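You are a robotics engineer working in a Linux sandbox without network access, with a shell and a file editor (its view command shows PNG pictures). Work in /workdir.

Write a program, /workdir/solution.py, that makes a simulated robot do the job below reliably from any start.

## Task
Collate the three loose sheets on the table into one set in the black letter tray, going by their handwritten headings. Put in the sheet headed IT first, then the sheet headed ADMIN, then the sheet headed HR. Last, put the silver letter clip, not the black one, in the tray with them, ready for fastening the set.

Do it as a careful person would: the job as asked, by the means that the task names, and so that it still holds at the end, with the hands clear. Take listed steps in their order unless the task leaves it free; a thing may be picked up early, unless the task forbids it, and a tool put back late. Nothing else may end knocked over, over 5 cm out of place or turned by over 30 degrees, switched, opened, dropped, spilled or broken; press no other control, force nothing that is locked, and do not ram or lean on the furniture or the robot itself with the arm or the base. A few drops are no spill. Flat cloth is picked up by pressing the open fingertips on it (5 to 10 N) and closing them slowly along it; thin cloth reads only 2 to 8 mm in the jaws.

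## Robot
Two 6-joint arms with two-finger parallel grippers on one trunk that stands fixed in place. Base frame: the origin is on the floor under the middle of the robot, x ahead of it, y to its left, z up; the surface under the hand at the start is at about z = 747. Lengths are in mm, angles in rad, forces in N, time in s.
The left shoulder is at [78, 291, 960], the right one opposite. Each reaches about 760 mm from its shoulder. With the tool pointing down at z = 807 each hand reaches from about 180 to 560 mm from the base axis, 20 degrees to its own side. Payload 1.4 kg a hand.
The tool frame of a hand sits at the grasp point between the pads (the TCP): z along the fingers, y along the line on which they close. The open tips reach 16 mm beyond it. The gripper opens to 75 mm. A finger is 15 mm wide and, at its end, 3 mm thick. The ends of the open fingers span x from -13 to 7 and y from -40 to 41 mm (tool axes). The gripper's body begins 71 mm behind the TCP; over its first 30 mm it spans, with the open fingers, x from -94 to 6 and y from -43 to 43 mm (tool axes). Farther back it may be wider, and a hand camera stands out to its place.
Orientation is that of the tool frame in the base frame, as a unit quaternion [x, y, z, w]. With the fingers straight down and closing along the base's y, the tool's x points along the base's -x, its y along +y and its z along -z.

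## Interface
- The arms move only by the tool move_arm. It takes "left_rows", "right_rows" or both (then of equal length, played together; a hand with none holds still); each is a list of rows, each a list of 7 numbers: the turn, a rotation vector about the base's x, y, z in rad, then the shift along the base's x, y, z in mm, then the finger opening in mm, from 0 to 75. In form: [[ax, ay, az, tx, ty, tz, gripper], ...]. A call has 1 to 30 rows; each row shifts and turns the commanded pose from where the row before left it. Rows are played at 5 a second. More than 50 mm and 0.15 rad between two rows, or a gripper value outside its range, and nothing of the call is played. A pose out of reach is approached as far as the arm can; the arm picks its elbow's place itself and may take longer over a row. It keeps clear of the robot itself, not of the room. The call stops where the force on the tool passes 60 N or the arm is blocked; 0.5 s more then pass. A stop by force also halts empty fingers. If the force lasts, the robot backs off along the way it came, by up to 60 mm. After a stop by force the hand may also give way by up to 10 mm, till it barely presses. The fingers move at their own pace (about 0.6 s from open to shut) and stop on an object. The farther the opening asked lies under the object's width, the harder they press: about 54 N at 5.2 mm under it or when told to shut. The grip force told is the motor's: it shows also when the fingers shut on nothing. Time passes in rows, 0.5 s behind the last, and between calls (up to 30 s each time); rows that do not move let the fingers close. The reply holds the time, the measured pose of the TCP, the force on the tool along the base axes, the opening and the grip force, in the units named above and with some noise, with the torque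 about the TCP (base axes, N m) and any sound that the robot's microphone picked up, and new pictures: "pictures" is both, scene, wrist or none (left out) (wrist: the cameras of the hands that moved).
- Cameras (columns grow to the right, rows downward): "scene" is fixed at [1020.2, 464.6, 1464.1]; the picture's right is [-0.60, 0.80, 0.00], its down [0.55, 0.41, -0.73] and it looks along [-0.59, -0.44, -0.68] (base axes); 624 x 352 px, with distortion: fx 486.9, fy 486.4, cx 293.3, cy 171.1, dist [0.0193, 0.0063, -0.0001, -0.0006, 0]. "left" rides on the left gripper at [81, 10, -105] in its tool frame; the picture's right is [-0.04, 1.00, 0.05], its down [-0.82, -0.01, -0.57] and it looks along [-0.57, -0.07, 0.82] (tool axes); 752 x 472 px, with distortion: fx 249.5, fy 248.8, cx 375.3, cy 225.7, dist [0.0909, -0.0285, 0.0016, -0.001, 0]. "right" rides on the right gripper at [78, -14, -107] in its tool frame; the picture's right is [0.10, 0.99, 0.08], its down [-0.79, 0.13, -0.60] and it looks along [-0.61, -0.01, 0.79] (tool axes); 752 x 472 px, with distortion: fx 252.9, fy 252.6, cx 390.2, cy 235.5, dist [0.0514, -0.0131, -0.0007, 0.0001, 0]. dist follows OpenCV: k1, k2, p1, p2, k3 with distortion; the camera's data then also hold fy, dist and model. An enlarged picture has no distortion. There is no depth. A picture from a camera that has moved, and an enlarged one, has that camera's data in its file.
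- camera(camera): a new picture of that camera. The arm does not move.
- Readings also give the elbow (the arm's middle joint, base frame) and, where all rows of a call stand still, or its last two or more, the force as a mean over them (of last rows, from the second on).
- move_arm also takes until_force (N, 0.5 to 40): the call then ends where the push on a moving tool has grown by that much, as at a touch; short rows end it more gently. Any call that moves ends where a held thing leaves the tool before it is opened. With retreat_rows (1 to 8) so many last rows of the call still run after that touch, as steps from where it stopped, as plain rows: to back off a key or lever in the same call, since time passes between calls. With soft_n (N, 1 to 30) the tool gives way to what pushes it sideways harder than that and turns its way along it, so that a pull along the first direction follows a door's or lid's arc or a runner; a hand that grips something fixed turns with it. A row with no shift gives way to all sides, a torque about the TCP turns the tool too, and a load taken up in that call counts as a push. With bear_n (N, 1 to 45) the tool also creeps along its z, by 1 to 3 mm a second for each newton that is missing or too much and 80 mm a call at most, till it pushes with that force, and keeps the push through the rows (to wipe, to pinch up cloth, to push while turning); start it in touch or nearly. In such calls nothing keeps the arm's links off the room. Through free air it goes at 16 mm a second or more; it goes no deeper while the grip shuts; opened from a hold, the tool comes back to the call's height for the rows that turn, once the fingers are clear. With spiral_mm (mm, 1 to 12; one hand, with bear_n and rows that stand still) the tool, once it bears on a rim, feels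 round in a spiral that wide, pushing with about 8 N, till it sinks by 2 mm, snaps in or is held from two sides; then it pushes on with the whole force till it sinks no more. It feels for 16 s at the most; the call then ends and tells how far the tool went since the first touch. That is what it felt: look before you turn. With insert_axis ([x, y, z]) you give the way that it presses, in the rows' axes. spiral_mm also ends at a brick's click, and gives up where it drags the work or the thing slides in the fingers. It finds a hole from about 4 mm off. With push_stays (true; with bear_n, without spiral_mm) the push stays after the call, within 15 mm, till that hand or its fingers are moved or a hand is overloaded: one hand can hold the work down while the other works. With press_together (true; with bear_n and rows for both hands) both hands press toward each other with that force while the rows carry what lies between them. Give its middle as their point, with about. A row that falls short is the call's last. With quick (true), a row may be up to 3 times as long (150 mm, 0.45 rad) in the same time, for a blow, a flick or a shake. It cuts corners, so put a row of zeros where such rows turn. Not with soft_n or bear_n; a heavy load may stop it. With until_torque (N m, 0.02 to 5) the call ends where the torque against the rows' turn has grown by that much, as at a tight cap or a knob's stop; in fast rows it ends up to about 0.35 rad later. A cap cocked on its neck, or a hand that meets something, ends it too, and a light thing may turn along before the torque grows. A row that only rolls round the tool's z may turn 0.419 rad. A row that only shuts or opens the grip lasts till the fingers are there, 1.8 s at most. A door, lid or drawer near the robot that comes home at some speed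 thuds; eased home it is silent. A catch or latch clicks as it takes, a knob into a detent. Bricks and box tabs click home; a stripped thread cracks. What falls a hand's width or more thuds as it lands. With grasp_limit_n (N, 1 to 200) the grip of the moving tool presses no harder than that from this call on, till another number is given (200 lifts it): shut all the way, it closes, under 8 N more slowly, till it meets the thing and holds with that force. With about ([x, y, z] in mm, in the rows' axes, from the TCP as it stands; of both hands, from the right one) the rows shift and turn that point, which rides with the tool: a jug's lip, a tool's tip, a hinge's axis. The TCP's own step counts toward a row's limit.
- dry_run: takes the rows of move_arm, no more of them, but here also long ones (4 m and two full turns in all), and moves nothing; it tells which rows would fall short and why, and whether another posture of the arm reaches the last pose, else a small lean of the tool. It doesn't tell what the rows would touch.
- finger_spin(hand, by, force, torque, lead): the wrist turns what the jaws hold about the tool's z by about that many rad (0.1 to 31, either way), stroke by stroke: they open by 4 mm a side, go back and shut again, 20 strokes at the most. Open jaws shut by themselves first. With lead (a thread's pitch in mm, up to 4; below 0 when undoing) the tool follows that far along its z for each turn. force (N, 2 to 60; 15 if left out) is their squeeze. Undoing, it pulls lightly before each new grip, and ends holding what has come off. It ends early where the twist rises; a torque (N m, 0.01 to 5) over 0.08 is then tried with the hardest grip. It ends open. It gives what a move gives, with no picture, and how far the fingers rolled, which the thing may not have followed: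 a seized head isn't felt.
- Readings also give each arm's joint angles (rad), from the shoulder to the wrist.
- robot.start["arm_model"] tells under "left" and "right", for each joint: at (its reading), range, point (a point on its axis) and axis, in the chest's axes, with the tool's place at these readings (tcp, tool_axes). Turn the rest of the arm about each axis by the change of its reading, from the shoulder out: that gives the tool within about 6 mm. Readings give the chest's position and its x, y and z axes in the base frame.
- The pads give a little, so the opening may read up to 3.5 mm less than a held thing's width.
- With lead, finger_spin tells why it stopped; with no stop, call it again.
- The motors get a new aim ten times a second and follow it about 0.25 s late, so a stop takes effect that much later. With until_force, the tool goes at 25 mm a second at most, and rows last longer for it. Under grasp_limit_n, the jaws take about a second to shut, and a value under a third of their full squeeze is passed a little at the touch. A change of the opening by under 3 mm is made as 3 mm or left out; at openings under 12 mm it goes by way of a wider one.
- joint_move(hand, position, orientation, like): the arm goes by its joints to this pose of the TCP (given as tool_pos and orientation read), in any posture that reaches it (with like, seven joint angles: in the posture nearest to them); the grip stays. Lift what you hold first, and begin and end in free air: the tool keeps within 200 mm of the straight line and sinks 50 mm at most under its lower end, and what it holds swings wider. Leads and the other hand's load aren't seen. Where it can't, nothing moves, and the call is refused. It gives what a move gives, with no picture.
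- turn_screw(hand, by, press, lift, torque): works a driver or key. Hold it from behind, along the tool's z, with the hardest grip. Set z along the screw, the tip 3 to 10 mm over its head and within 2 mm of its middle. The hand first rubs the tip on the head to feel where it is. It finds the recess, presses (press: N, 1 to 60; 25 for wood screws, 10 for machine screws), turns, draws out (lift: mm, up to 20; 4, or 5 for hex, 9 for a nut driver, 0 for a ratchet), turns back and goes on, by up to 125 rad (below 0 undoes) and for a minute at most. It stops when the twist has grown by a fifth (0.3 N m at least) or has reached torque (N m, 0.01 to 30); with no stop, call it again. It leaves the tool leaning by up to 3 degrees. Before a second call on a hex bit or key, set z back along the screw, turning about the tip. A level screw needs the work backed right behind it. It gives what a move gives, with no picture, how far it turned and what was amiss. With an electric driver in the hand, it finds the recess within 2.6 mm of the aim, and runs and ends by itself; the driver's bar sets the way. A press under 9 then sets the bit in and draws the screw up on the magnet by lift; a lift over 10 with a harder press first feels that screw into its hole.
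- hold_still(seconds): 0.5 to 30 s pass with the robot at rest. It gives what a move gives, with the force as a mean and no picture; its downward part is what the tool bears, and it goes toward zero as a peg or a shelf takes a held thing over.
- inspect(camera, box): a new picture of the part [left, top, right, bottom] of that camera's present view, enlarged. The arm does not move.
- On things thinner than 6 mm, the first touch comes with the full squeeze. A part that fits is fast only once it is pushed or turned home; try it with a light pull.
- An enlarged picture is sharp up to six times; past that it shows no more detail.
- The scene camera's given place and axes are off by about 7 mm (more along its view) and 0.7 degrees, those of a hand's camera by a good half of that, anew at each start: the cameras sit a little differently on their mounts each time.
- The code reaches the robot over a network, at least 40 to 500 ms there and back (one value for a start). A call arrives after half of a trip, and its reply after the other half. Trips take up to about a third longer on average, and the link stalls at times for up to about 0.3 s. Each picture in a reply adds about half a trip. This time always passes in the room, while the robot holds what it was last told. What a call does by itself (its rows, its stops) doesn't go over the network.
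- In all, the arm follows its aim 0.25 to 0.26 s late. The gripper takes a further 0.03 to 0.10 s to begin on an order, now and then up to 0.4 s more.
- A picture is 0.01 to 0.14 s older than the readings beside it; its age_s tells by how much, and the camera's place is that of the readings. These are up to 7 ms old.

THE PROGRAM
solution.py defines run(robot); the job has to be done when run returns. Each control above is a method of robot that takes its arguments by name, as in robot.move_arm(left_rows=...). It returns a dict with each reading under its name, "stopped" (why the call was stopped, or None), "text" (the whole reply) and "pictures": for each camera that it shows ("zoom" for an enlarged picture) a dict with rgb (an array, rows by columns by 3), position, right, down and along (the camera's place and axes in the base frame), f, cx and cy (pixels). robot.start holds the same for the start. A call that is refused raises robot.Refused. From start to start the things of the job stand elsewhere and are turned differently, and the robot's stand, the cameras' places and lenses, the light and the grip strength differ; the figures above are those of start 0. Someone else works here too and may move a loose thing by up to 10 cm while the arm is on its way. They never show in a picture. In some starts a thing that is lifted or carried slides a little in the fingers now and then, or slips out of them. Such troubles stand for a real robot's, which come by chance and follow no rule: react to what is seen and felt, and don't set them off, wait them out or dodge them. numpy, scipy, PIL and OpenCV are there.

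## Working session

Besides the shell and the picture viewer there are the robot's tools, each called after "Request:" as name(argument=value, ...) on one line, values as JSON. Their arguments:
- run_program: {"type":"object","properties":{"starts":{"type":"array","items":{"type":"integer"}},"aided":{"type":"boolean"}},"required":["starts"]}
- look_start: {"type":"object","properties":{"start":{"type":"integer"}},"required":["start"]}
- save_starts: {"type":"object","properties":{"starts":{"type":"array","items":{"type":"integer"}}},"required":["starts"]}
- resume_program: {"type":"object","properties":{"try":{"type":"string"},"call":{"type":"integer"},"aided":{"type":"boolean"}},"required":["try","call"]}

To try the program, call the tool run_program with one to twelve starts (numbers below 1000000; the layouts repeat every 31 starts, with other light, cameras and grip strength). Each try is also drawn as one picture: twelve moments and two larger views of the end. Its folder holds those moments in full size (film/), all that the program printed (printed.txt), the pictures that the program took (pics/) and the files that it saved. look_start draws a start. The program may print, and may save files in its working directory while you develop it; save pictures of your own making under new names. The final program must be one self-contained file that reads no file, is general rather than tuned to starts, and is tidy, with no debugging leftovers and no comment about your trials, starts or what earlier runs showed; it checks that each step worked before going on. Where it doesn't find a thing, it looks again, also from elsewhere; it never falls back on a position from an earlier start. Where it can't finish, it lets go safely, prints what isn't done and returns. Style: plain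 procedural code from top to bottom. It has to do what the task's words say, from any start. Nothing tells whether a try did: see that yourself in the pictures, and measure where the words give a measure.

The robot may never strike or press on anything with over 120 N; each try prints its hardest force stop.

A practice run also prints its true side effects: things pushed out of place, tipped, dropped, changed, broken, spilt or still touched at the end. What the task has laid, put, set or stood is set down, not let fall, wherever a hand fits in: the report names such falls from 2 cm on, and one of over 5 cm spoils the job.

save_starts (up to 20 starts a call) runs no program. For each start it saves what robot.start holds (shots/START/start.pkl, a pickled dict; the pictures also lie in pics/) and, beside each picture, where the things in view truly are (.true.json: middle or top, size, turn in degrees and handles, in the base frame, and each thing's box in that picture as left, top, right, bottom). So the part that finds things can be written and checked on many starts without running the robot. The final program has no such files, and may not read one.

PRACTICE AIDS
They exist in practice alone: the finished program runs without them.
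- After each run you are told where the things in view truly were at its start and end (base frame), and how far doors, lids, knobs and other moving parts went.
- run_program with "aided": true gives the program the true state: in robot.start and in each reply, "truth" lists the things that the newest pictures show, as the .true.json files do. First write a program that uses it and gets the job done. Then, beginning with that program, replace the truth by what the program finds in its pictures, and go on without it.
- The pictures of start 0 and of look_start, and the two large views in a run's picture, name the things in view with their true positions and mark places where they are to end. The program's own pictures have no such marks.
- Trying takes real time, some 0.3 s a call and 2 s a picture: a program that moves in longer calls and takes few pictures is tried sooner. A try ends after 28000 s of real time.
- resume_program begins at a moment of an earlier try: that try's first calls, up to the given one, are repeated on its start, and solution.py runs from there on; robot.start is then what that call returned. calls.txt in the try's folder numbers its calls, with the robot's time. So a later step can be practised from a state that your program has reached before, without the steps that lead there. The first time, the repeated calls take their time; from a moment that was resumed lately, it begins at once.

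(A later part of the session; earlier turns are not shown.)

```bash
cd /workdir; cat src/p1*.py src/p2*.py
```

```text
"""Collates three sheets in the letter tray by their headings and adds the silver clip."""
import itertools
from contextlib import suppress

import cv2
import numpy as np
from scipy.ndimage import map_coordinates
from scipy.optimize import least_squares
from scipy.spatial.transform import Rotation

HEADINGS = ("IT", "ADMIN", "HR")
UP = np.array([0.0, 0.0, 1.0])
SHEET = np.array([148.5, 105.0])        # half length and half width of A4
TRAY = np.array([158.5, 118.0, 57.0])   # half length, half width and height at scale 1
TABLE_HEIGHT = 750.0                    # roughly; the survey measures it
RANDOM = np.random.default_rng(0)


# ---------------------------------------------------------------- geometry
# A thing is a dict with its kind and its pose [x, y, z, yaw, scale]. Its own x runs
# along its length, away from the table's front edge, and its own y to the left.

def axes(yaw):
    """The level unit vectors ahead and to the left at this yaw."""
    return np.array([np.cos(yaw), np.sin(yaw), 0.0]), np.array([-np.sin(yaw), np.cos(yaw), 0.0])


def wrap(angle, period=2 * np.pi):
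    return (angle + period / 2) % period - period / 2


def to_base(pose, points):
    return np.asarray(points, float) @ np.array([*axes(pose[3]), UP]) + pose[:3]


def to_own(pose, points):
    return (np.asarray(points, float) - pose[:3]) @ np.array([*axes(pose[3]), UP]).T


def sample_edges(edges, spacing):
    """Points along edges (start, end, normal of one face, normal of the other face)."""
    rows = []
    for start, end, one, other in np.array(edges, float):
        length = np.linalg.norm(end - start)
        count = max(1, round(length / spacing))
        outward = (one + other) / np.linalg.norm(one + other)
        for i in range(count):
            rows.append([start + (end - start) * (i + 0.5) / count, outward, (end - start) / length, one, other])
    return np.array(rows)


def edges_of(kind):
    x, y, z = np.eye(3)
    if kind == "clip":
        return clip_edges()
    if kind == "table":
        return [(-700 * y, 200 * y, z - 0.01 * x, -z - 0.01 * x)]
    a, b = (SHEET if kind == "sheet" else TRAY[:2])[:, None] * np.array([x, y])
    sides = [(a - b, a + b, x), (b - a, b + a, y), (-b - a, -b + a, -y), (-a - b, -a + b, -x)]
    if kind == "sheet":
        return [(p, q, 0.01 * out + z, 0.01 * out - z) for p, q, out in sides]
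    top, lip, post, foot = TRAY[2] * z, 3 * x + 11 * z, 32 * y, 0.965
    edges = [(p + top, q + top, out, z) for p, q, out in sides[:3]]
    edges += [(p * foot, q * foot, out, -z) for p, q, out in sides]
    return edges + [(-a - b + post + lip, -a + b - post + lip, -x, z)]


def outline(kind, poses, eye, spacing):
    """For each pose: edge points, outward and lengthwise directions, and which are on the silhouette."""
    model = sample_edges(edges_of(kind), spacing)
    turns = Rotation.from_rotvec(poses[:, 3:4] * UP).as_matrix()
    points, outward, along, one, other = (model[:, i] @ turns.transpose(0, 2, 1) for i in range(5))
    points = points * poses[:, None, 4:] + poses[:, None, :3]
    sight = eye - points
    return points, outward, along, (sight * one).sum(-1) * (sight * other).sum(-1) < 0


# ---------------------------------------------------------------- pictures
# A view is a picture with its camera and with the hand's error: the turn about the TCP
# and the shift that lead from the pose that was read to the true one.

def ramp(value, zero, one):
    return np.clip((value - zero) / (one - zero), 0, 1)


def make_view(picture, tcp, error):
    """Sorts the pixels into table top, paper and dark, against the table's own colour."""
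    logs = np.log(cv2.GaussianBlur(picture["rgb"].astype(np.float32), (0, 0), 1.2) + 4)
    light = logs[..., :2].mean(-1)
    blue = logs[..., 2] - light
    wood = light > np.percentile(light, 97) - 0.6
    wood &= blue < np.percentile(blue[wood], 5) + 0.14
    light, blue = light - np.median(light[wood]), blue - np.median(blue[wood])
    dark = ramp(light, -0.85, -1.25)
    table = ramp(blue, 0.17, 0.09) * (1 - dark)
    paper = ramp(blue, 0.21, 0.31) * (1 - dark)
    return dict(picture=picture, tcp=np.array(tcp), error=np.array(error, float), light=light, blue=blue,
                dark=dark, bright=1 - dark, dim=ramp(light, -0.15, -0.3) * (1 - dark), table=table, paper=paper)


def camera_of(view):
    """The camera's true place, and its axes as rows."""
    picture, turn = view["picture"], Rotation.from_rotvec(view["error"][:3])
    eye = turn.apply(picture["position"] - view["tcp"]) + view["tcp"] + view["error"][3:]
    return eye, turn.apply([picture["right"], picture["down"], picture["along"]])


def project(view, points):
    picture = view["picture"]
    eye, frame = camera_of(view)
    local = (points - eye) @ frame.T
    depth = np.maximum(local[..., 2], 1e-2)
    x, y = local[..., 0] / depth, local[..., 1] / depth
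    k1, k2, p1, p2, k3 = picture.get("dist", np.zeros(5))
    r2 = np.minimum(x * x + y * y, 4.0)
    radial = 1 + r2 * (k1 + r2 * (k2 + r2 * k3)) + np.clip(2 * (p2 * x + p1 * y), -0.1, 0.1)
    return np.stack([picture["f"] * (x * radial + p2 * r2) + picture["cx"],
                     picture.get("fy", picture["f"]) * (y * radial + p1 * r2) + picture["cy"]], -1)


def sample(image, pixels, order=1):
    return map_coordinates(image, [pixels[..., 1], pixels[..., 0]], order=order)


def edge_votes(view, kind, inner, outer):
    """How much each pair of pixels looks like the inside and the outside of a thing of this kind."""
    def at(name, pixels):
        return sample(view[name], pixels, 0)

    inside, outside = at("light", inner), at("light", outer)
    if kind == "tray":      # its glossy walls mirror the table, so they are only somewhat darker
        black = ramp(inside, -0.3, -0.55)
        return black * ramp(outside - inside, 0.2, 0.45) * at("bright", outer) - 0.5 * (1 - black) * at("table", inner)
    drop = ramp(inside - outside, 0.15, 0.35)       # as from the table to the floor
    if kind == "table":
        return at("table", inner) * at("bright", outer) * np.maximum(drop, 1 - at("table", outer))
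    return at("paper", inner) * np.maximum(at("table", outer), drop * at("dim", outer)) - 0.5 * at("table", inner)


def agreement(view, kind, poses, gap, turns=None):
    """How much of the outline the picture shows at each pose, also with the camera turned further."""
    points, outward, _, seen = outline(kind, poses, camera_of(view)[0], 30)
    inner, outer = points - gap * outward, points + gap * outward
    if turns is not None:
        pivot, turns = view["tcp"] + view["error"][3:], Rotation.from_rotvec(turns).as_matrix()
        inner, outer = (inner - pivot) @ turns + pivot, (outer - pivot) @ turns + pivot
    votes = edge_votes(view, kind, project(view, inner), project(view, outer))
    return (votes * seen).sum(-1) / np.maximum(seen.sum(-1), 1)


def anneal(score, middle, reach, count=4000):
    """The values within reach of the middle that score best, by a random search from coarse to fine."""
    reach = np.array(reach, float)
    tries = middle + reach * RANDOM.uniform(-1, 1, (count, len(reach)))
    tries[:40] = middle
    step = reach * 1.5 / count ** (1 / np.count_nonzero(reach))
    for gap in (24, 18, 13, 10, 7, 5, 5):
        best = tries[np.argsort(-score(tries, gap) - score(tries, gap / 2))[:40]]
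        tries = np.vstack([best, np.repeat(best, 20, 0) + step * RANDOM.normal(size=(800, len(reach)))])
        step = step * 0.7
    return best[0]


def falling_image(view, thing):
    """An image whose values fall from the thing's inside to its outside."""
    if thing["kind"] == "sheet":
        return view["blue"] + 0.3 * view["light"]
    if thing["kind"] == "tray":
        return -np.exp(view["light"])
    face_shows = to_own(thing["pose"], camera_of(view)[0])[0] < -60
    return np.exp(view["light"]) if face_shows else -view["blue"]


def match_edges(view, thing, width):
    """Finds the picture's edges within this many pixels of the thing's outline."""
    points, outward, along, seen = (v[0] for v in outline(thing["kind"], thing["pose"][None], camera_of(view)[0], 8))
    pixels = project(view, points)
    normal = (project(view, points + along) - pixels)[:, ::-1] * [1, -1]
    normal /= np.linalg.norm(normal, axis=1, keepdims=True) + 1e-9
    normal *= np.sign(((project(view, points + outward) - pixels) * normal).sum(1, keepdims=True))
    steps = np.arange(-width, width + 0.1, 0.25)
    line, across = pixels[:, None] + normal[:, None] * steps[:, None], normal[:, None]
    image = falling_image(view, thing)
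    gate = edge_votes(view, thing["kind"], line - 3.5 * across, line + 3.5 * across) > 0.4
    strength = (sample(image, line - across) - sample(image, line + across)) * gate * (1 - 0.2 * (steps / width) ** 2)
    peak = strength.argmax(1)
    normal[outward[:, 2] < -0.5] *= 0.3       # the tray's foot blurs into its shadow, so it counts less
    found = np.flatnonzero(seen & (strength.max(1) > 0.03) & (abs(steps[peak]) < width))
    return found, line[found, peak[found]], normal[found]


def refine(sightings, free, widths=(12, 7, 4)):
    """Fits outlines to the pictures' edges.

    sightings: (view, things) pairs; all things are kept at the first one's height.
    free: (array, expected values, spread) for each array to adjust in place; spread 0 holds a value.
    """
    spread = np.concatenate([s for _, _, s in free])
    middle = np.concatenate([m for _, m, _ in free])
    values = np.concatenate([a for a, _, _ in free])
    loose = spread > 0

    def misfit(x, pairs):
        values[loose] = middle[loose] + x * spread[loose]
        for (array, _, _), part in zip(free, np.split(values, np.cumsum([len(a) for a, _, _ in free]))):
            array[:] = part
        errors = [x]
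        for view, thing, (found, pixels, normal) in pairs:
            thing["pose"][2] = pairs[0][1]["pose"][2]
            points = to_base(thing["pose"], models[thing["kind"]][found] * thing["pose"][4])
            off = ((project(view, points) - pixels) * normal).sum(1)
            errors.append(0.5 * np.sign(off) * np.sqrt(np.log1p(off * off)))
        return np.concatenate(errors)

    models = {kind: sample_edges(edges_of(kind), 8)[:, 0] for kind in ("table", "tray", "sheet")}
    x = (values - middle)[loose] / spread[loose]
    for width in widths:
        pairs = [(view, thing, match_edges(view, thing, width)) for view, things in sightings for thing in things]
        x = least_squares(misfit, x, args=(pairs,), max_nfev=30).x
        misfit(x, pairs)


# ---------------------------------------------------------------- finding things

LOOSE = np.array([40, 40, 0, 0.3, 0])               # spread of a thing that may have moved
HAND_ERROR = np.array([0.06] * 3 + [7.0] * 3)       # spread of a hand's error
SCENE_ERROR = np.array([0.012] * 3 + [8.0] * 3)     # and of the scene camera's


def shown(views, thing):
    """The share of the thing's outline that the best of the views shows."""
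    return max(agreement(view, thing["kind"], thing["pose"][None], 6)[0] for view in views)


def bare(view, thing):
    """The share of the thing's outline inside which the view shows the bare table."""
    points, outward, _, seen = outline(thing["kind"], thing["pose"][None], camera_of(view)[0], 15)
    return sample(view["table"] * (1 - view["dim"]), project(view, points - 5 * outward)[seen]).mean()


def search(views, kind, middle, reach, count=4000):
    def score(poses, gap):
        return sum(agreement(view, kind, poses, gap) for view in views)
    return dict(kind=kind, pose=anneal(score, np.array(middle, float), reach, count))


def loosened(things):
    return [(thing["pose"], thing["pose"].copy(), LOOSE) for thing in things]


def aim_view(view, things):
    """Turns the view's camera until the things lie where the picture shows them."""
    def score(turns, gap):
        return sum(agreement(view, thing["kind"], thing["pose"][None], gap, turns) for thing in things)
    view["error"][:3] += anneal(score, np.zeros(3), [0.2] * 3, 3000)


def region(view, corners):
    """The mask of the pixels that the hull of these corners covers."""
    steps = np.linspace(0, 1, 12)[:, None, None, None]
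    pixels = project(view, (corners[:, None] * steps + corners * (1 - steps)).reshape(-1, 3))
    mask = np.zeros(view["light"].shape, np.uint8)
    cv2.fillConvexPoly(mask, cv2.convexHull(np.int32(np.clip(pixels, -3000, 3000))), 1)
    return mask > 0


def corners_of(pose, half, heights=(0,)):
    return to_base(pose, [(i * half[0], j * half[1], z) for i in (-1, 1) for j in (-1, 1) for z in heights])


def region_of(view, thing):
    size = TRAY * thing["pose"][4] + 4 if thing["kind"] == "tray" else np.r_[SHEET + 6, 0]
    return region(view, corners_of(thing["pose"], size, (0, size[2])))


def without(view, things):
    """The view with no paper where these things are."""
    paper = view["paper"]
    for thing in things:
        paper = paper * ~region_of(view, thing)
    return dict(view, paper=paper)


def find_sheets(views, world, side):
    """The sheets on the table to this side of the tray, also those that lie partly under others."""
    table, sign = world["table"]["pose"], 1 if side == "left" else -1
    middle = to_base(table, [300, to_own(table, world["tray"]["pose"][:3])[1] + sign * 330, 0])
    sheets = []
    for _ in HEADINGS:
        rest = [without(view, [world["tray"], *sheets]) for view in views]
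        sheet = search(rest, "sheet", [*middle, table[3], 1], [280, 210, 0, np.pi / 2, 0], 12000)
        if shown(rest, sheet) < 0.2:
            break
        refine([(view, [sheet]) for view in views], loosened([sheet]))
        sheet["pose"][3] = table[3] + wrap(sheet["pose"][3] - table[3], np.pi)
        sheets.append(sheet)
    return sheets


def flatten(view, image, pose, half, step, height=0):
    """The image as seen from straight above a pose: rows run toward its near end, columns to its right."""
    x, y = np.meshgrid(np.arange(half[0], -half[0], -step), np.arange(half[1], -half[1], -step), indexing="ij")
    pixels = project(view, to_base(pose, np.stack([x, y, 0 * x + height], -1))).astype(np.float32)
    return cv2.remap(image, pixels, None, cv2.INTER_LINEAR)


# ---------------------------------------------------------------- headings

LEGIBLE = {word: 0.83 - 0.026 * len(word) for word in HEADINGS}     # short words match by chance more easily
STROKES = {     # block capitals, one unit high
    "A": [[(0, 0), (0.35, 1), (0.7, 0)], [(0.12, 0.35), (0.58, 0.35)]],
    "D": [[(0, 0), (0, 1), (0.35, 0.92), (0.6, 0.65), (0.6, 0.35), (0.35, 0.08), (0, 0)]],
    "H": [[(0, 0), (0, 1)], [(0.55, 0), (0.55, 1)], [(0, 0.5), (0.55, 0.5)]],
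    "I": [[(0.07, 0), (0.07, 1)]],
    "M": [[(0, 0), (0.05, 1), (0.36, 0.4), (0.68, 1), (0.72, 0)]],
    "N": [[(0.08, 0), (0.08, 1), (0.66, 0), (0.66, 1)]],
    "R": [[(0, 0), (0, 1), (0.4, 1), (0.58, 0.85), (0.5, 0.62), (0, 0.48), (0.6, 0)]],
    "T": [[(0.05, 1), (1.05, 1)], [(0.55, 1), (0.55, 0)]],
}


def write_word(word, height, stretch, slant, rise):
    """The word in one of many hands, at a pixel a millimetre, with the blank paper that sets it off from print."""
    strokes, left = [], 0
    for letter in word:
        strokes += [np.array(stroke) + [left, 0] for stroke in STROKES[letter]]
        left = np.vstack(strokes)[:, 0].max() + 0.2
    strokes = [stroke @ [[stretch, -rise * stretch], [slant, -1]] * height for stroke in strokes]
    low, high = np.vstack(strokes).min(0) - (16, 9), np.vstack(strokes).max(0) + (16, 9)
    image = np.zeros(np.int32(high - low)[::-1], np.uint8)
    cv2.polylines(image, [np.int32((stroke - low) * 16) for stroke in strokes], False, 255, 1, cv2.LINE_AA, 4)
    return cv2.GaussianBlur(image.astype(np.float32), (0, 0), 1.5)


def ink_of(view, pose):
    """How much darker than the paper round it each square millimetre of the sheet is."""
    page = flatten(view, view["picture"]["rgb"][..., 1:].mean(-1).astype(np.float32), pose, SHEET - 2, 0.5)
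    page = cv2.resize(page, None, fx=0.5, fy=0.5, interpolation=cv2.INTER_AREA) + 1
    blank = cv2.medianBlur(np.uint8(np.clip(page, 1, 255)), 15).astype(np.float32)
    lit = cv2.erode(np.uint8(blank > 0.45 * np.percentile(blank, 80)), np.ones((7, 7)))
    return np.float32(ramp(1 - page / blank, 0.03, 0.2) * lit)


def heading_scores(view, pose):
    """How well each heading matches the writing at either end of the sheet, either way up."""
    ink = cv2.GaussianBlur(np.pad(ink_of(view, pose), [(12, 12), (20, 20)]), (0, 0), 1.5)
    ink += RANDOM.normal(0, 0.02, ink.shape).astype(np.float32)     # blank paper matches nothing
    ends = [ink[:68], ink[-68:], ink[:68][::-1, ::-1].copy(), ink[-68:][::-1, ::-1].copy()]
    hands = list(itertools.product((17, 19, 21.5, 24), (0.8, 0.88, 0.95, 1.02, 1.12), (0, 0.25), (-0.12, 0, 0.12)))
    return {word: max(cv2.matchTemplate(end, written, cv2.TM_CCOEFF_NORMED).max()
                      for written in (write_word(word, *hand) for hand in hands) for end in ends)
            for word in HEADINGS}


# ---------------------------------------------------------------- the clip
# Its own x runs from the jaws to the handles. Polished metal takes on any colour, so its edges are matched.

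def clip_edges():
    x, y, z = np.eye(3)
    lines = [[(-24, -25, 2), (-24, 25, 2), (-8, 25, 17), (-8, -25, 17), (-24, -25, 2)],
             [(-8, 24, 12), (6, 24, 10), (6, 17, 10)], [(-8, -24, 12), (6, -24, 10), (6, -17, 10)],
             [(-8, 17, 17), (12, 17, 25), (19, 12, 28), (22, 4, 29), (22, -4, 29), (19, -12, 28), (12, -17, 25), (-8, -17, 17)]]
    edges = []
    for line in lines:
        for start, end in zip(np.array(line[:-1]), np.array(line[1:])):
            edges.append((start, end, np.cross(end - start, z), np.zeros(3)))
    return edges


def clip_agreement(view, poses, gap):
    points, across, along, _ = outline("clip", poses, camera_of(view)[0], 4)
    votes = 0
    for direction, weight in ((across, 1.0), (along, -0.5)):
        one, other = project(view, points - gap * direction), project(view, points + gap * direction)
        step = np.hypot(sample(view["light"], one) - sample(view["light"], other),
                        sample(view["blue"], one) - sample(view["blue"], other))
        votes = votes + weight * np.tanh(step / 0.3)
    return votes.mean(-1)


def fit_clip(view, middle, reach):
    pose = anneal(lambda poses, gap: clip_agreement(view, poses, 1.5 + gap / 8), np.array(middle, float), reach, 6000)
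    face = flatten(view, np.exp(view["light"]), pose, (20, 16), 1, 17)
    return dict(kind="clip", pose=pose, fit=clip_agreement(view, pose[None], 2)[0], shine=np.percentile(face, 90))


def find_clips(view, world, middle, half):
    """The clip-sized things round a place, on the table or on paper, each with how well the clip's shape fits."""
    tray = world["tray"]["pose"]
    ground = np.maximum(view["table"], region_of(view, world["tray"]))
    size = TRAY * tray[4]
    inside = region(view, corners_of(tray, SHEET - 8, (6,))) & region(view, corners_of(tray, size - 12, (size[2],)))
    if view["paper"][inside].sum() > inside.sum() / 2:
        ground[inside] = (view["paper"] * (view["light"] > np.median(view["light"][inside]) - 0.4))[inside]
    for sheet in world["sheets"]["left"] + world["sheets"]["right"]:
        ground = np.maximum(ground, region_of(view, sheet) * (1 - view["dark"]))
    area = np.array([*middle[:2], world["table"]["pose"][2], 0, 1])
    blobs = np.uint8(flatten(view, np.float32(ground), area, (half, half), 2, 10) < 0.5)
    _, _, boxes, middles = cv2.connectedComponentsWithStats(cv2.morphologyEx(blobs, cv2.MORPH_OPEN, np.ones((4, 4))))
    clips = []
    for (_, _, width, height, size), (column, row) in zip(boxes[1:], middles[1:]):
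        if 500 < 4 * size < 5000 and 2 * max(width, height) < 100:
            place = to_base(area, [half - 2 * row, half - 2 * column, 0])
            clips.append(fit_clip(view, [*place, 0, 1], [15, 15, 0, np.pi, 0]))
    return clips
```

```bash
cd /workdir; cat dev/trace.py dev/lg.sh dev/tr.sh build.sh; sh dev/lg.sh 031_start66 | tail -70
```

```text
# ---- dev trace
import sys, time, pickle, traceback, functools
np.set_printoptions(precision=1, suppress=True, linewidth=220)
_S = dict(calls=0, views=[], world=None, t0=None)
def _i(a): return str(np.round(a).astype(int).tolist()).replace(' ', '')
def _e(e): return '(%.1f %.1f %.1f|%d %d %d)' % (*np.degrees(e[:3]), *np.round(e[3:]))
def _p(t): p = t['pose']; return '%s(%.0f,%.0f,%.0f %.1f%s)' % (t['kind'], *p[:3], np.degrees(p[3]), ' s%.3f' % p[4] if t['kind'] == 'tray' else '')
class _Robot:
    def __init__(s, r): s.r = r
    def __getattr__(s, n):
        f = getattr(s.r, n)
        if n in ('start', 'Refused'): return f
        def g(**k):
            r = f(**k); _S['calls'] += 1
            who = '/'.join(x.name for x in traceback.extract_stack()[:-1] if x.name in _NAMES and x.name not in ('play', 'run', 'attempt'))[-46:]
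            if n == 'move_arm':
                h = 'left' if 'left_rows' in k else 'right'; R = np.array(k[h + '_rows'])
                print('  ', _S['calls'], who, h[0], _i(R[:, 3:6].sum(0)), '->', np.array(r[h + '_tool_pos']), 'F', _i(r[h + '_force']), 'w', r[h + '_width'], (r['stopped'] or ''), 'SHORT ' + ' '.join(l for l in r['text'].splitlines() if 'short' in l or 'reach' in l) + str(r[h + '_joint angles']) if 'short' in r['text'] or 'reach' in r['text'] else '')
            if n == 'dry_run': print('  ', _S['calls'], who, r['text'][:200])
            return r
        return g
def _truth(tag):
    if 'truth' not in _S['robot'].start: return
    T = _S['robot'].camera(camera='scene')['truth']; t = [t for t in T if t['name'] in ('letter tray', 'tray')]
    if t: _S["T"] = np.array([*t[0].get('centre', t[0].get('top'))[:2], _S['T'][2] if 'T' in _S else [x for x in t if x['name'] == 'letter tray'][0]['foot_top_z'][0], np.radians(t[0]['yaw'] + 90), 1])
    if 'T' in _S: print('## TRUE', tag, _i(_S['T'][:3]), round(np.degrees(_S['T'][3])), *[_i(to_own(_S['T'], d['own_corners'])) + str(d['lies_open']) for d in T if d['name'] == 'document'], *[(d['centre'], d['yaw'] + 90) for d in T if d['name'] == 'letter clip' and d['centre'][0] < 900])
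def _wrap(name, after):
    if name not in globals(): return
    f = globals()[name]
    def g(*a, **k):
        r = f(*a, **k); after(r, *a); return r
    globals()[name] = g
_NAMES = {k for k, v in globals().items() if callable(v) and k[0] != '_'}
def _keep(v, tag, things):
    _S['views'].append(1); n = len(_S['views'])
    pickle.dump(dict(tag=tag, call=_S['calls'], picture=v['picture'], tcp=v['tcp'], error=v['error'], things=things, world=_S['world']), open('view%03d.pkl' % n, 'wb')); return 'v%d' % n
def _sight(vs, hand, world, *loose):
    _S['world'] = world; who = [x.name for x in traceback.extract_stack() if x.name in _NAMES][-1]
    if loose and not isinstance(loose[0], dict): loose = world['sheets'][hand['side']]; who += ':over'
    print('##', _S['calls'], who, hand['side'][0], *[_keep(v, who, landmarks(world)) for v in vs], _e(vs[1]['error']), ' '.join('%d/%d' % (100 * shown(vs[:1], t), 100 * shown(vs[1:], t)) for t in landmarks(world)), *map(_p, loose))
_wrap('sight', _sight); _wrap('look_over', _sight)
def _world(w, vs):
    _S['world'] = w; L = landmarks(w) if w else []
    print('##', _S['calls'], 'world', *[_keep(v, 'world', L) + _e(v['error']) for v in vs], *[_p(t) + '%.2f' % shown(vs, t) for t in L])
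_wrap('read_world', _world)
_follow = follow
def follow(v, w, t):
    a = t['pose'].copy(); b = shown([v], t); _follow(v, w, t)
    if abs(a - t['pose']).max() > 5: print('## MOVED', _keep(v, 'follow', landmarks(w)), _p(t), 'by', _i(to_own(a, t['pose'][:3])[:2]), '%.2f>%.2f' % (b, shown([v], t)))
_wrap('find_clips', lambda r, v, *a: _S.update(last=_keep(v, 'clip', r)))
for _n in ('find_clip', 'clip_near'): _wrap(_n, lambda t, h, *a, n=_n: print('## clips', n, _S['last'], _p(t), 'fit%.2f shine%.2f' % (t['fit'], t['shine']), 'hand', _i(to_own(t['pose'], place_of(h) + attitude_of(h).apply([-3, 0, 14])))))
_wrap('heading_scores', lambda r, v, pose, *a: print('## heading', _keep(v, 'head', [dict(kind='sheet', pose=pose)]), *['%.2f' % x for x in r.values()]))
for _n in ('survey', 'draw_clip_nearer', 'stroke', 'scoop', 'take_at_edge', 'take_clip', 'file_sheet', 'add_clip'):
    _wrap(_n, lambda r, *a, n=_n: (print('##', _S['calls'], n, 'done cpu', round(time.process_time())), _truth(n)))
_ptb = put_tray_back
def put_tray_back(h, w):
    c = _S['calls']; _ptb(h, w)
    if _S['calls'] > c: print('## put_tray_back done'); _truth('put_tray_back')
_run = run
def run(robot):
    out = sys.stdout; sys.stdout = open('log.txt', 'w', buffering=1); _S['robot'] = _Robot(robot)
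    try: _run(_S['robot'])
    except Exception: traceback.print_exc(file=sys.stdout); print(traceback.format_exc()[-300:], file=out)
#!/bin/sh
grep '##\|etback\|stopped\|Not done' /workdir/runs/$1/log.txt | grep -v 'heading\|reading\|done cpu\|## clips' | sed 's/^## //;s/sheet(/s(/g;s/,7[0-9][0-9] / /g' | cut -c1-${2:-230}
#!/bin/sh
# TRUE lines: tag, tray, chosen sheets (1=IT 2=ADMIN 3=HR)
python3 - "$@" <<'P'
import sys,re
for l in open(f'/workdir/runs/{sys.argv[1]}/log.txt'):
    if l.startswith('## TRUE'):
        w=l.split();print(*w[2:5],*[w[4+int(i)] for i in sys.argv[2] if len(w)>4+int(i)])
    elif 'etback' in l or 'Not done' in l or 'MOVED' in l or 'stopped' in l: print(l.strip()[:170])
P
#!/bin/sh
cd /workdir; cat src/p*.py > solution.py
[ "$1" = final ] || cat dev/trace.py >> solution.py
python -m pyflakes solution.py 2>/dev/null; python -c "import ast;ast.parse(open('solution.py').read())"
5 world v1(0.1 0.0 -0.2|2 -4 -2) v2(-4.2 -3.8 1.3|-8 3 0) v3(-0.7 1.9 -1.1|5 1 -6) tray(501,100 46.8 s1.019)1.00 table(332,-124 46.2)0.99 s(287,260 31.5)0.73 s(762,-29 60.6)0.56 s(707,-72 68.7)0.54
TRUE survey [485,110,760] 47 [[-142,412,2],[-201,211,2],[85,127,0],[143,329,6]]1.0 [[-159,-228,2],[-81,-422,0],[194,-311,1],[116,-117,4]]1.0 [[-81,-214,0],[-32,-418,2],[257,-348,3],[208,-144,4]]1.0 ([571.0, 375.0, 768.0], -26.0)
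9 find_headed:over l v4 v5 (0.2 2.2 0.2|16 -18 -3) 100/61 99/5 68/72 55/40 49/14 s(285,260 30.7)
15 find_clip l v8 v9 (-0.7 2.1 0.3|22 -12 -7) 100/79 99/0 67/54 55/25 49/26
18 rehearse l v12 v13 (0.0 3.1 1.4|22 -7 -12) 98/53 99/0 54/24 55/22 49/14
21 scoop l v14 v15 (-2.2 2.7 -0.6|27 -15 1) 100/85 99/17 68/48 55/13 49/3 s(286,261 30.5)
TRUE scoop [485,110,760] 47 [[-144,408,7],[-203,207,2],[83,124,0],[138,320,34]]1.0 [[-159,-228,2],[-81,-422,0],[194,-311,1],[116,-117,4]]1.0 [[-81,-214,0],[-32,-418,2],[257,-348,3],[208,-144,4]]1.0 ([571.0, 375.0, 768.0], -26.0)
49 file_sheet l v16 v17 (-0.8 2.3 0.5|19 -10 -4) 99/74 99/75 55/24 49/22
TRUE file_sheet [485,110,760] 47 [[-152,112,6],[-153,-98,6],[144,-100,4],[144,110,11]]1.0 [[-159,-228,2],[-81,-422,0],[194,-311,1],[116,-117,4]]1.0 [[-81,-214,0],[-32,-418,2],[257,-348,3],[208,-144,4]]1.0 ([571.0, 375.0, 768.0], -
53 find_headed:over r v18 v19 (-0.8 2.0 -1.0|5 0 -5) 99/39 99/85 55/39 49/54 s(763,-28 60.6) s(707,-72 68.8)
61 rehearse r v24 v25 (-2.0 1.2 -1.8|23 -6 -7) 99/58 99/33 55/11 49/22
64 stroke r v26 v27 (-0.8 1.1 -1.1|18 -9 -9) 99/27 94/26 55/47 45/48 s(706,-73 68.9)
85 stroke:over r v28 v29 (-0.6 2.3 -0.8|8 -2 -4) 99/46 89/73 75/57 65/71 s(763,-29 60.7) s(610,-164 66.4)
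TRUE stroke [485,110,760] 47 [[-152,112,6],[-153,-98,6],[144,-100,4],[144,110,11]]1.0 [[-293,-213,2],[-222,-411,0],[57,-310,0],[-14,-113,4]]1.0 [[-81,-214,0],[-32,-418,2],[257,-348,3],[208,-144,4]]1.0 ([571.0, 375.0, 768.0], -26.0
89 stroke r v30 v31 (-1.4 1.3 -1.4|20 -8 -7) 99/34 88/46 75/61 60/50 s(609,-165 66.7)
109 stroke:over r v32 v33 (-0.5 2.3 -0.7|9 -2 -4) 99/48 76/56 83/72 46/64 s(763,-29 60.7) s(540,-225 60.9)
TRUE stroke [485,110,760] 47 [[-152,112,6],[-153,-98,6],[144,-100,4],[144,110,11]]1.0 [[-374,-186,-30],[-327,-390,-13],[-41,-318,0],[-91,-115,4]]1.0 [[-81,-214,0],[-32,-418,2],[257,-348,3],[208,-144,4]]1.0 ([571.0, 375.0, 768.0], 
113 take_at_edge r v34 v35 (0.9 1.8 0.2|20 -2 1) 99/45 76/20 83/38 46/49 s(541,-224 61.0)
TRUE take_at_edge [485,110,760] 47 [[-152,112,6],[-153,-98,6],[144,-100,4],[144,110,11]]1.0 [[-375,-186,13],[-329,-390,9],[-41,-320,0],[-92,-116,4]]1.0 [[-81,-214,0],[-32,-418,2],[257,-348,3],[208,-144,4]]1.0 ([571.0, 375.0, 768.0
134 file_sheet r v36 v37 (-0.9 2.0 -1.0|5 1 -3) 99/44 99/79 94/87
TRUE file_sheet [485,110,760] 47 [[-137,113,5],[-140,-96,5],[157,-101,4],[160,108,11]]1.0 [[-154,99,6],[-158,-111,4],[139,-117,5],[143,93,8]]1.0 [[-81,-214,0],[-32,-418,2],[257,-348,3],[208,-144,4]]1.0 ([571.0, 375.0, 768.0], -26.
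138 find_headed:over r v38 v39 (-0.6 2.0 -1.1|5 1 -6) 99/37 99/82 96/82 s(762,-28 60.5)
144 rehearse r v42 v43 (-1.9 1.0 -1.8|25 -8 -9) 99/58 99/36 96/20
147 stroke r v44 v45 (-0.3 1.6 -1.2|19 -6 -7) 99/0 87/0 96/69 s(762,-28 60.7)
168 stroke:over r v46 v47 (-0.7 2.2 -1.2|8 -3 -3) 99/40 74/59 90/94 s(609,-191 45.7)
TRUE stroke [485,110,760] 47 [[-137,113,5],[-140,-96,5],[157,-101,4],[160,108,11]]1.0 [[-154,99,6],[-158,-111,4],[139,-117,5],[143,93,8]]1.0 [[-284,-172,1],[-288,-382,2],[9,-387,3],[13,-177,4]]1.0 ([571.0, 375.0, 768.0], -26.0)
172 stroke r v48 v49 (-0.5 1.0 -1.1|18 -9 -7) 99/0 74/13 86/66 s(609,-191 46.1)
192 stroke:over r v50 v51 (-0.8 2.2 -1.2|7 -2 -3) 99/45 76/59 68/80 s(561,-223 43.7)
TRUE stroke [485,110,760] 47 [[-137,113,5],[-140,-96,5],[157,-101,4],[160,108,11]]1.0 [[-154,99,6],[-158,-111,4],[139,-117,5],[143,93,8]]1.0 [[-336,-155,-12],[-345,-364,-14],[-51,-378,3],[-41,-168,4]]1.0 ([571.0, 375.0, 768.0], -2
196 take_at_edge r v52 v53 (0.7 2.3 -1.2|23 4 2) 99/6 75/38 52/65 s(558,-226 43.7)
TRUE take_at_edge [485,110,760] 47 [[-137,113,5],[-140,-96,5],[157,-101,4],[160,108,11]]1.0 [[-154,99,6],[-158,-111,4],[139,-117,5],[143,93,8]]1.0 [[-339,-156,2],[-348,-364,1],[-52,-380,3],[-43,-170,4]]1.0 ([571.0, 375.0, 768.0], 
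215 file_sheet r v54 v55 (-1.1 2.2 -1.1|4 2 0) 99/41 99/80
TRUE file_sheet [485,110,760] 47 [[-137,113,5],[-140,-96,4],[157,-101,4],[159,109,10]]1.0 [[-154,99,6],[-158,-111,4],[139,-117,4],[143,93,7]]1.0 [[-146,106,6],[-147,-105,7],[150,-105,7],[150,104,12]]1.0 ([571.0, 375.0, 768.0], -26
220 find_clip l v56 v57 (-0.6 1.2 1.5|10 -12 -8) 99/72 99/0
223 find_clip l v60 v61 (-1.4 1.0 0.4|-5 -1 -2) 99/49 99/1
Setback: the clip is no longer where it was seen
239 find_clip l v67 v68 (-4.9 -1.2 -1.8|-1 3 1) 99/59 99/0
242 find_clip l v71 v72 (-1.2 0.7 0.4|-1 -2 -6) 100/31 99/4
TRUE draw_clip_nearer [439,68,760] 59 [[-137,114,5],[-139,-97,4],[158,-99,4],[160,111,10]]1.0 [[-154,99,6],[-157,-112,4],[140,-115,4],[142,95,7]]1.0 [[-147,104,6],[-146,-105,7],[151,-104,7],[150,105,12]]1.0 ([525.0, 354.0, 768.0],
MOVED v77 tray(454,55 59.2 s1.019) by [-61,4] -0.14>0.76
267 find_clip l v78 v79 (-3.3 -2.5 0.6|-1 -3 2) 76/59 95/0
TRUE take_clip [439,68,760] 59 [[-137,114,5],[-139,-97,4],[158,-99,4],[160,111,10]]1.0 [[-154,99,6],[-157,-112,4],[140,-115,4],[142,95,7]]1.0 [[-147,104,6],[-146,-105,7],[151,-104,7],[150,105,12]]1.0 ([524.0, 351.0, 768.0], -26.0)
313 find_clip l v86 v87 (-3.9 -1.7 0.1|2 -3 3) 73/63 94/0
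316 find_clip l v90 v91 (-3.3 -3.0 1.7|2 -8 0) 74/48 95/5
319 find_clip l v94 v95 (1.5 0.7 0.9|16 1 -8) 75/72 94/53
TRUE add_clip [439,68,760] 59 [[-137,114,5],[-139,-97,4],[158,-99,4],[160,111,10]]1.0 [[-154,99,6],[-157,-112,4],[140,-115,4],[142,95,7]]1.0 [[-146,105,6],[-146,-105,7],[152,-103,7],[150,105,12]]1.0 ([425.0, 31.0, 773.0], -72.0)
```

View /workdir/runs/031_start66/film.png

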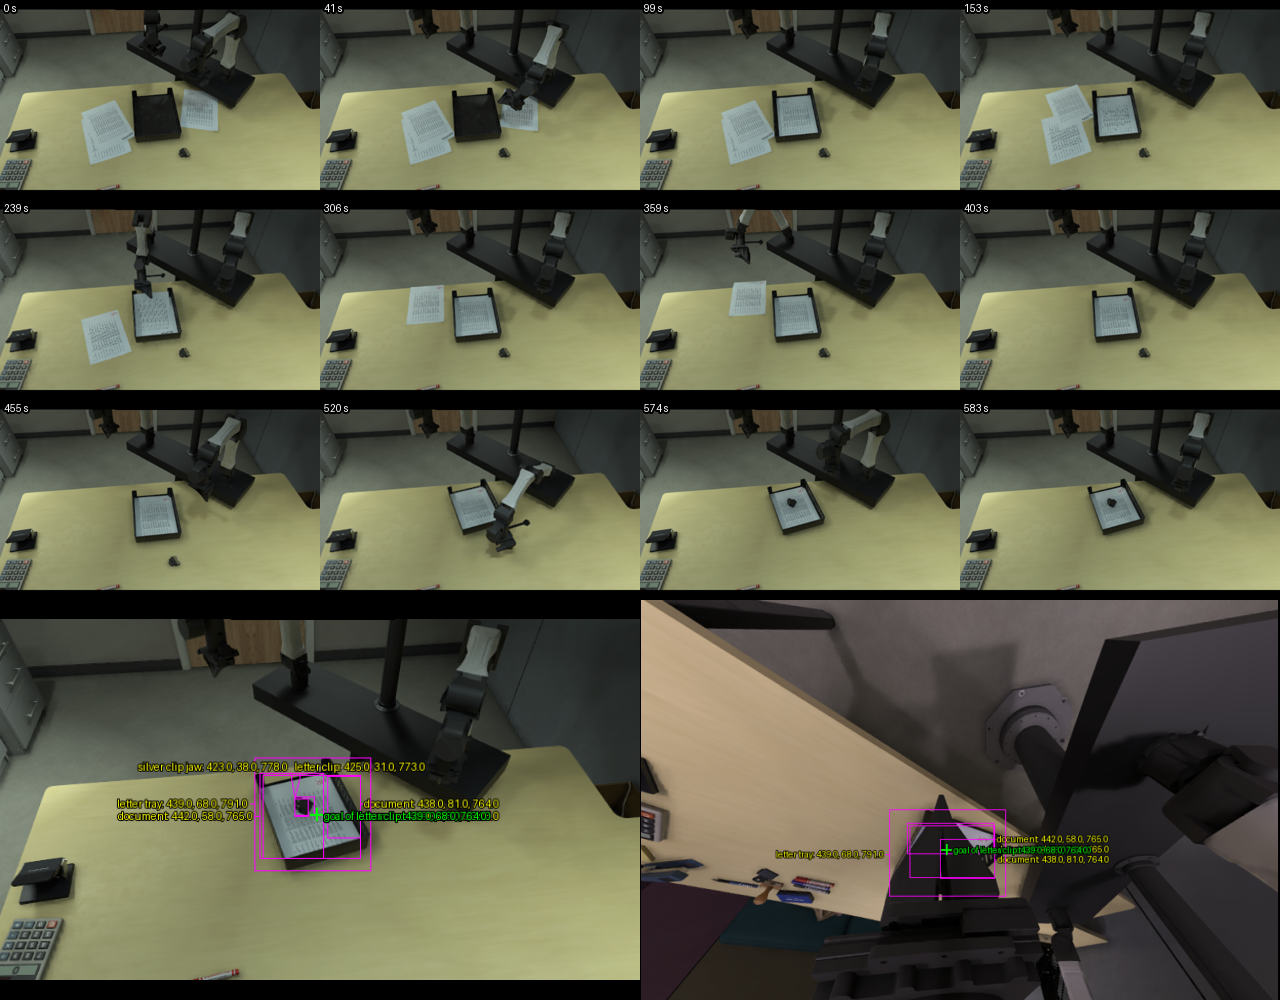

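```bash
cd /workdir; awk '/^## 220 /,/^## 267 /' runs/031_start66/log.txt | grep -v "TRUE" | cut -c1-200
```

```text
## 220 find_clip l v56 v57 (-0.6 1.2 1.5|10 -12 -8) 99/72 99/0
   221 add_clip/find_clip/go_to_lookout/move l [68,-28,-16] -> [ 379.3  361.6 1007.3] F [-4,0,-2] w 0.0  
## 223 find_clip l v60 v61 (-1.4 1.0 0.4|-5 -1 -2) 99/49 99/1
## clips find_clip v63 clip(573,371,760 -26.5) fit0.71 shine1.11 hand [-171,-101,232]
   224 add_clip/take_clip/move l [186,16,-108] -> [570.3 377.7 950.7] F [-5,-1,-2] w 75.0  SHORT left hand out of reach, approached as far as the arm can: row 11 (row 11: joint 4 at its end (1 is at t
   225 add_clip/take_clip/move l [-5,0,-51] -> [551.6 378.3 887.8] F [12,2,1] w 75.0  
## clips clip_near v64 clip(570,375,760 -25.9) fit0.72 shine0.46 hand [-16,-9,113]
   227 add_clip/take_clip/move l [11,4,-38] -> [561.2 381.  847.1] F [-1,0,-1] w 75.0  
## clips clip_near v65 clip(566,378,760 -24.3) fit0.71 shine0.43 hand [-4,-3,73]
   229 add_clip/take_clip/settle/move l [-2,4,-33] -> [562.1 384.  822.5] F [6,1,1] w 75.0  
   230 add_clip/take_clip/settle/nudge l [-2,1,-6] -> [558.1 383.9 813. ] F [13,2,-1] w 75.0  
Setback: the clip is no longer where it was seen
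   232 let_go/nudge l [-13,7,58] -> [544.3 391.4 866.5] F [4,0,-2] w 75.0  
   233 let_go/stand_aside/go_to_lookout/rise/move l [0,0,65] -> [545.6 392.4 943.7] F [-11,-1,-3] w 75.0  
   234 let_go/stand_aside/go_to_lookout/move l [-211,-11,78] -> [ 339.2  377.9 1017.2] F [6,2,3] w 0.0  
   235 let_go/stand_aside/go_to_lookout/move r [1,1,-1] -> [ 364.7 -372.3 1029.9] F [3,0,2] w 0.0  
   236 add_clip/stand_aside/go_to_lookout/move r [1,0,0] -> [ 364.8 -372.2 1029.8] F [0,0,-1] w 0.0  
   237 add_clip/find_clip/go_to_lookout/move l [-5,3,4] -> [ 334.6  381.  1021.9] F [4,1,3] w 0.0  
## 239 find_clip l v67 v68 (-4.9 -1.2 -1.8|-1 3 1) 99/59 99/0
   240 add_clip/find_clip/go_to_lookout/move l [56,-34,-23] -> [ 388.3  351.8 1001.3] F [0,1,2] w 0.0  
## 242 find_clip l v71 v72 (-1.2 0.7 0.4|-1 -2 -6) 100/31 99/4
## clips find_clip v74 clip(649,358,760 -22.7) fit0.65 shine1.76 hand [-235,-112,222]
   243 add_clip/take_clip/draw_clip_nearer/move l [259,11,-101] -> [648.7 363.3 909.8] F [3,0,3] w 0.0  
## clips clip_near v75 clip(648,365,760 -22.3) fit0.68 shine0.55 hand [9,-3,133]
   245 add_clip/take_clip/draw_clip_nearer/move l [-2,6,-69] -> [646.  367.7 837.5] F [-11,0,1] w 0.0  
## clips clip_near v76 clip(645,369,760 -21.8) fit0.65 shine0.57 hand [9,-3,60]
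   247 add_clip/take_clip/draw_clip_nearer/move l [-3,6,3] -> [644.3 373.9 836.1] F [3,0,0] w 0.0  
   248 dd_clip/take_clip/draw_clip_nearer/settle/move l [-1,0,-19] -> [644.2 373.6 822.6] F [1,1,3] w 0.0  
   249 d_clip/take_clip/draw_clip_nearer/settle/nudge l [-1,0,-4] -> [643.8 374.3 819.6] F [1,0,2] w 0.0  
   250 ip/take_clip/draw_clip_nearer/touch_down/nudge l [0,0,-3] -> [643.6 374.5 816.1] F [0,0,2] w 0.0  
   251 ip/take_clip/draw_clip_nearer/touch_down/nudge l [0,0,-3] -> [643.  373.6 812.9] F [0,-1,1] w 0.0  
   252 ip/take_clip/draw_clip_nearer/touch_down/nudge l [0,0,-3] -> [643.4 374.1 810.4] F [-2,0,2] w 0.0  
   253 ip/take_clip/draw_clip_nearer/touch_down/nudge l [0,0,-3] -> [643.6 374.  806.8] F [1,0,2] w 0.0  
   254 ip/take_clip/draw_clip_nearer/touch_down/nudge l [0,0,-3] -> [643.9 374.5 804.1] F [-1,0,2] w 0.0  
   255 ip/take_clip/draw_clip_nearer/touch_down/nudge l [0,0,-3] -> [645.6 374.3 803.8] F [-1,0,2] w 0.0  
   256 ip/take_clip/draw_clip_nearer/touch_down/nudge l [0,0,-3] -> [647.  374.6 804. ] F [-1,-1,3] w 0.0  
   257 ip/take_clip/draw_clip_nearer/touch_down/nudge l [0,0,-3] -> [648.5 374.7 803.6] F [-4,-1,3] w 0.0  
   258 ip/take_clip/draw_clip_nearer/touch_down/nudge l [0,0,0] -> [648.5 374.7 803.6] F [-5,-1,4] w 0.0  
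   259 e_clip/draw_clip_nearer/touch_down/press/nudge l [-4,-1,-7] -> [652.1 374.8 803.1] F [7,1,2] w 0.0  
   260 add_clip/take_clip/draw_clip_nearer/nudge l [-148,-10,0] -> [500.4 366.9 786.5] F [4,1,-3] w 0.0  
   261 dd_clip/take_clip/draw_clip_nearer/press/nudge l [5,1,14] -> [490.4 366.  787.3] F [0,0,-3] w 0.0  
   262 add_clip/take_clip/draw_clip_nearer/nudge l [0,0,30] -> [489.4 364.9 817.2] F [0,0,-2] w 0.0  
## 262 draw_clip_nearer done cpu 108
   264 ip/take_clip/find_clip/go_to_lookout/rise/move l [0,0,118] -> [491.8 364.3 935.3] F [-2,0,-3] w 0.0  
   265 dd_clip/take_clip/find_clip/go_to_lookout/move l [-160,18,90] -> [ 333.2  381.8 1026.7] F [-1,-1,-4] w 0.0  
## MOVED v77 tray(454,55,760 59.2 s1.019) by [-61,4] -0.14>0.76
## 267 find_clip l v78 v79 (-3.3 -2.5 0.6|-1 -3 2) 76/59 95/0
```

```bash
cd /workdir; grep -n "TRUE\|## clips\|etback" runs/031_start112/log.txt | sed 's/\[\[.*\]\][01]\.[0-9]*//' | cut -c1-220 | tail -42
```

```text
13:## clips find_clip v11 clip(645,375,757 -192.5) fit0.44 shine0.89 hand [300,50,251]
36:## TRUE scoop [524,28,752] 40  ([637.0, 373.0, 759.0], 252.0)
49:## TRUE file_sheet [524,28,752] 40  ([637.0, 373.0, 759.0], 252.0)
85:## TRUE stroke [524,28,752] 40  ([637.0, 373.0, 759.0], 252.0)
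111:## TRUE stroke [524,28,752] 40  ([637.0, 373.0, 759.0], 252.0)
123:## TRUE take_at_edge [524,27,752] 40  ([637.0, 373.0, 759.0], 252.0)
144:## TRUE put_tray_back [520,43,752] 39  ([637.0, 373.0, 759.0], 252.0)
155:## TRUE file_sheet [520,43,752] 39  ([637.0, 373.0, 759.0], 252.0)
189:## TRUE stroke [520,43,752] 39  ([637.0, 373.0, 759.0], 252.0)
214:## TRUE stroke [520,43,752] 39  ([637.0, 373.0, 759.0], 252.0)
223:## TRUE take_at_edge [520,43,752] 39  ([637.0, 373.0, 759.0], 252.0)
236:## TRUE file_sheet [520,43,752] 39  ([637.0, 373.0, 759.0], 252.0)
241:## clips find_clip v63 clip(629,370,757 -101.3) fit0.45 shine0.59 hand [50,-293,255]
243:## clips clip_near v64 clip(634,372,757 -108.1) fit0.70 shine0.65 hand [-4,9,134]
245:## clips clip_near v65 clip(633,373,757 -107.2) fit0.69 shine0.54 hand [-4,10,63]
264:## TRUE draw_clip_nearer [520,43,752] 39  ([561.0, 330.0, 759.0], 264.0)
268:## clips find_clip v69 clip(555,327,757 -94.8) fit0.57 shine0.33 hand [-34,-220,254]
270:## clips clip_near v70 clip(566,321,757 -96.1) fit0.60 shine0.69 hand [-13,-12,134]
272:## clips clip_near v71 clip(566,319,757 -98.4) fit0.60 shine0.59 hand [-7,1,75]
279:## clips clip_near v72 clip(564,318,757 -101.2) fit0.62 shine0.60 hand [-8,0,39]
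297:## TRUE take_clip [520,43,752] 39  ([566.0, 330.0, 760.0], 262.0)
299:Setback: the left arm was stopped: stopped in row 5 (left hand): the held thing left the tool; the commanded pose is now the measured one
309:## clips find_clip v80 clip(611,246,757 142.3) fit0.52 shine0.64 hand [235,62,231]
311:## clips clip_near v81 clip(621,229,757 144.4) fit0.51 shine0.47 hand [2,-9,131]
313:## clips clip_near v82 clip(612,242,757 131.5) fit0.47 shine0.56 hand [-27,-7,65]
336:## TRUE draw_clip_nearer [481,104,752] 53  ([632.0, 253.0, 763.0], -41.0)
341:## clips find_clip v87 clip(628,250,757 178.1) fit0.44 shine0.75 hand [294,-128,255]
343:## clips clip_near v88 clip(629,252,757 142.0) fit0.59 shine0.45 hand [-16,-7,138]
345:## clips clip_near v89 clip(630,252,757 137.8) fit0.52 shine0.64 hand [-17,-2,61]
368:## TRUE draw_clip_nearer [405,148,752] 67  ([635.0, 271.0, 763.0], -39.0)
373:## clips find_clip v94 clip(615,270,757 164.0) fit0.56 shine0.51 hand [297,-34,253]
375:## clips clip_near v95 clip(633,273,757 141.8) fit0.58 shine0.53 hand [-4,8,139]
377:## clips clip_near v96 clip(634,273,757 144.1) fit0.46 shine0.70 hand [-17,-1,61]
397:## TRUE draw_clip_nearer [316,156,752] 83  ([609.0, 293.0, 763.0], -11.0)
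402:## clips find_clip v101 clip(591,290,757 -191.7) fit0.62 shine0.55 hand [268,-36,254]
404:## clips clip_near v102 clip(585,289,757 170.0) fit0.51 shine0.73 hand [-13,-2,136]
406:## clips clip_near v103 clip(588,288,757 173.0) fit0.59 shine0.70 hand [-10,-1,73]
410:## clips clip_near v104 clip(597,291,757 164.2) fit0.59 shine0.78 hand [1,4,42]
412:## clips clip_near v105 clip(593,287,757 171.9) fit0.59 shine0.72 hand [-10,-2,39]
427:## TRUE take_clip [316,156,752] 83  ([609.0, 291.0, 763.0], -9.0)
454:## clips find_clip v113 clip(296,133,757 101.1) fit0.57 shine0.50 hand [198,-138,226]
456:## TRUE add_clip [316,156,752] 83  ([301.0, 109.0, 768.0], -47.0)
```

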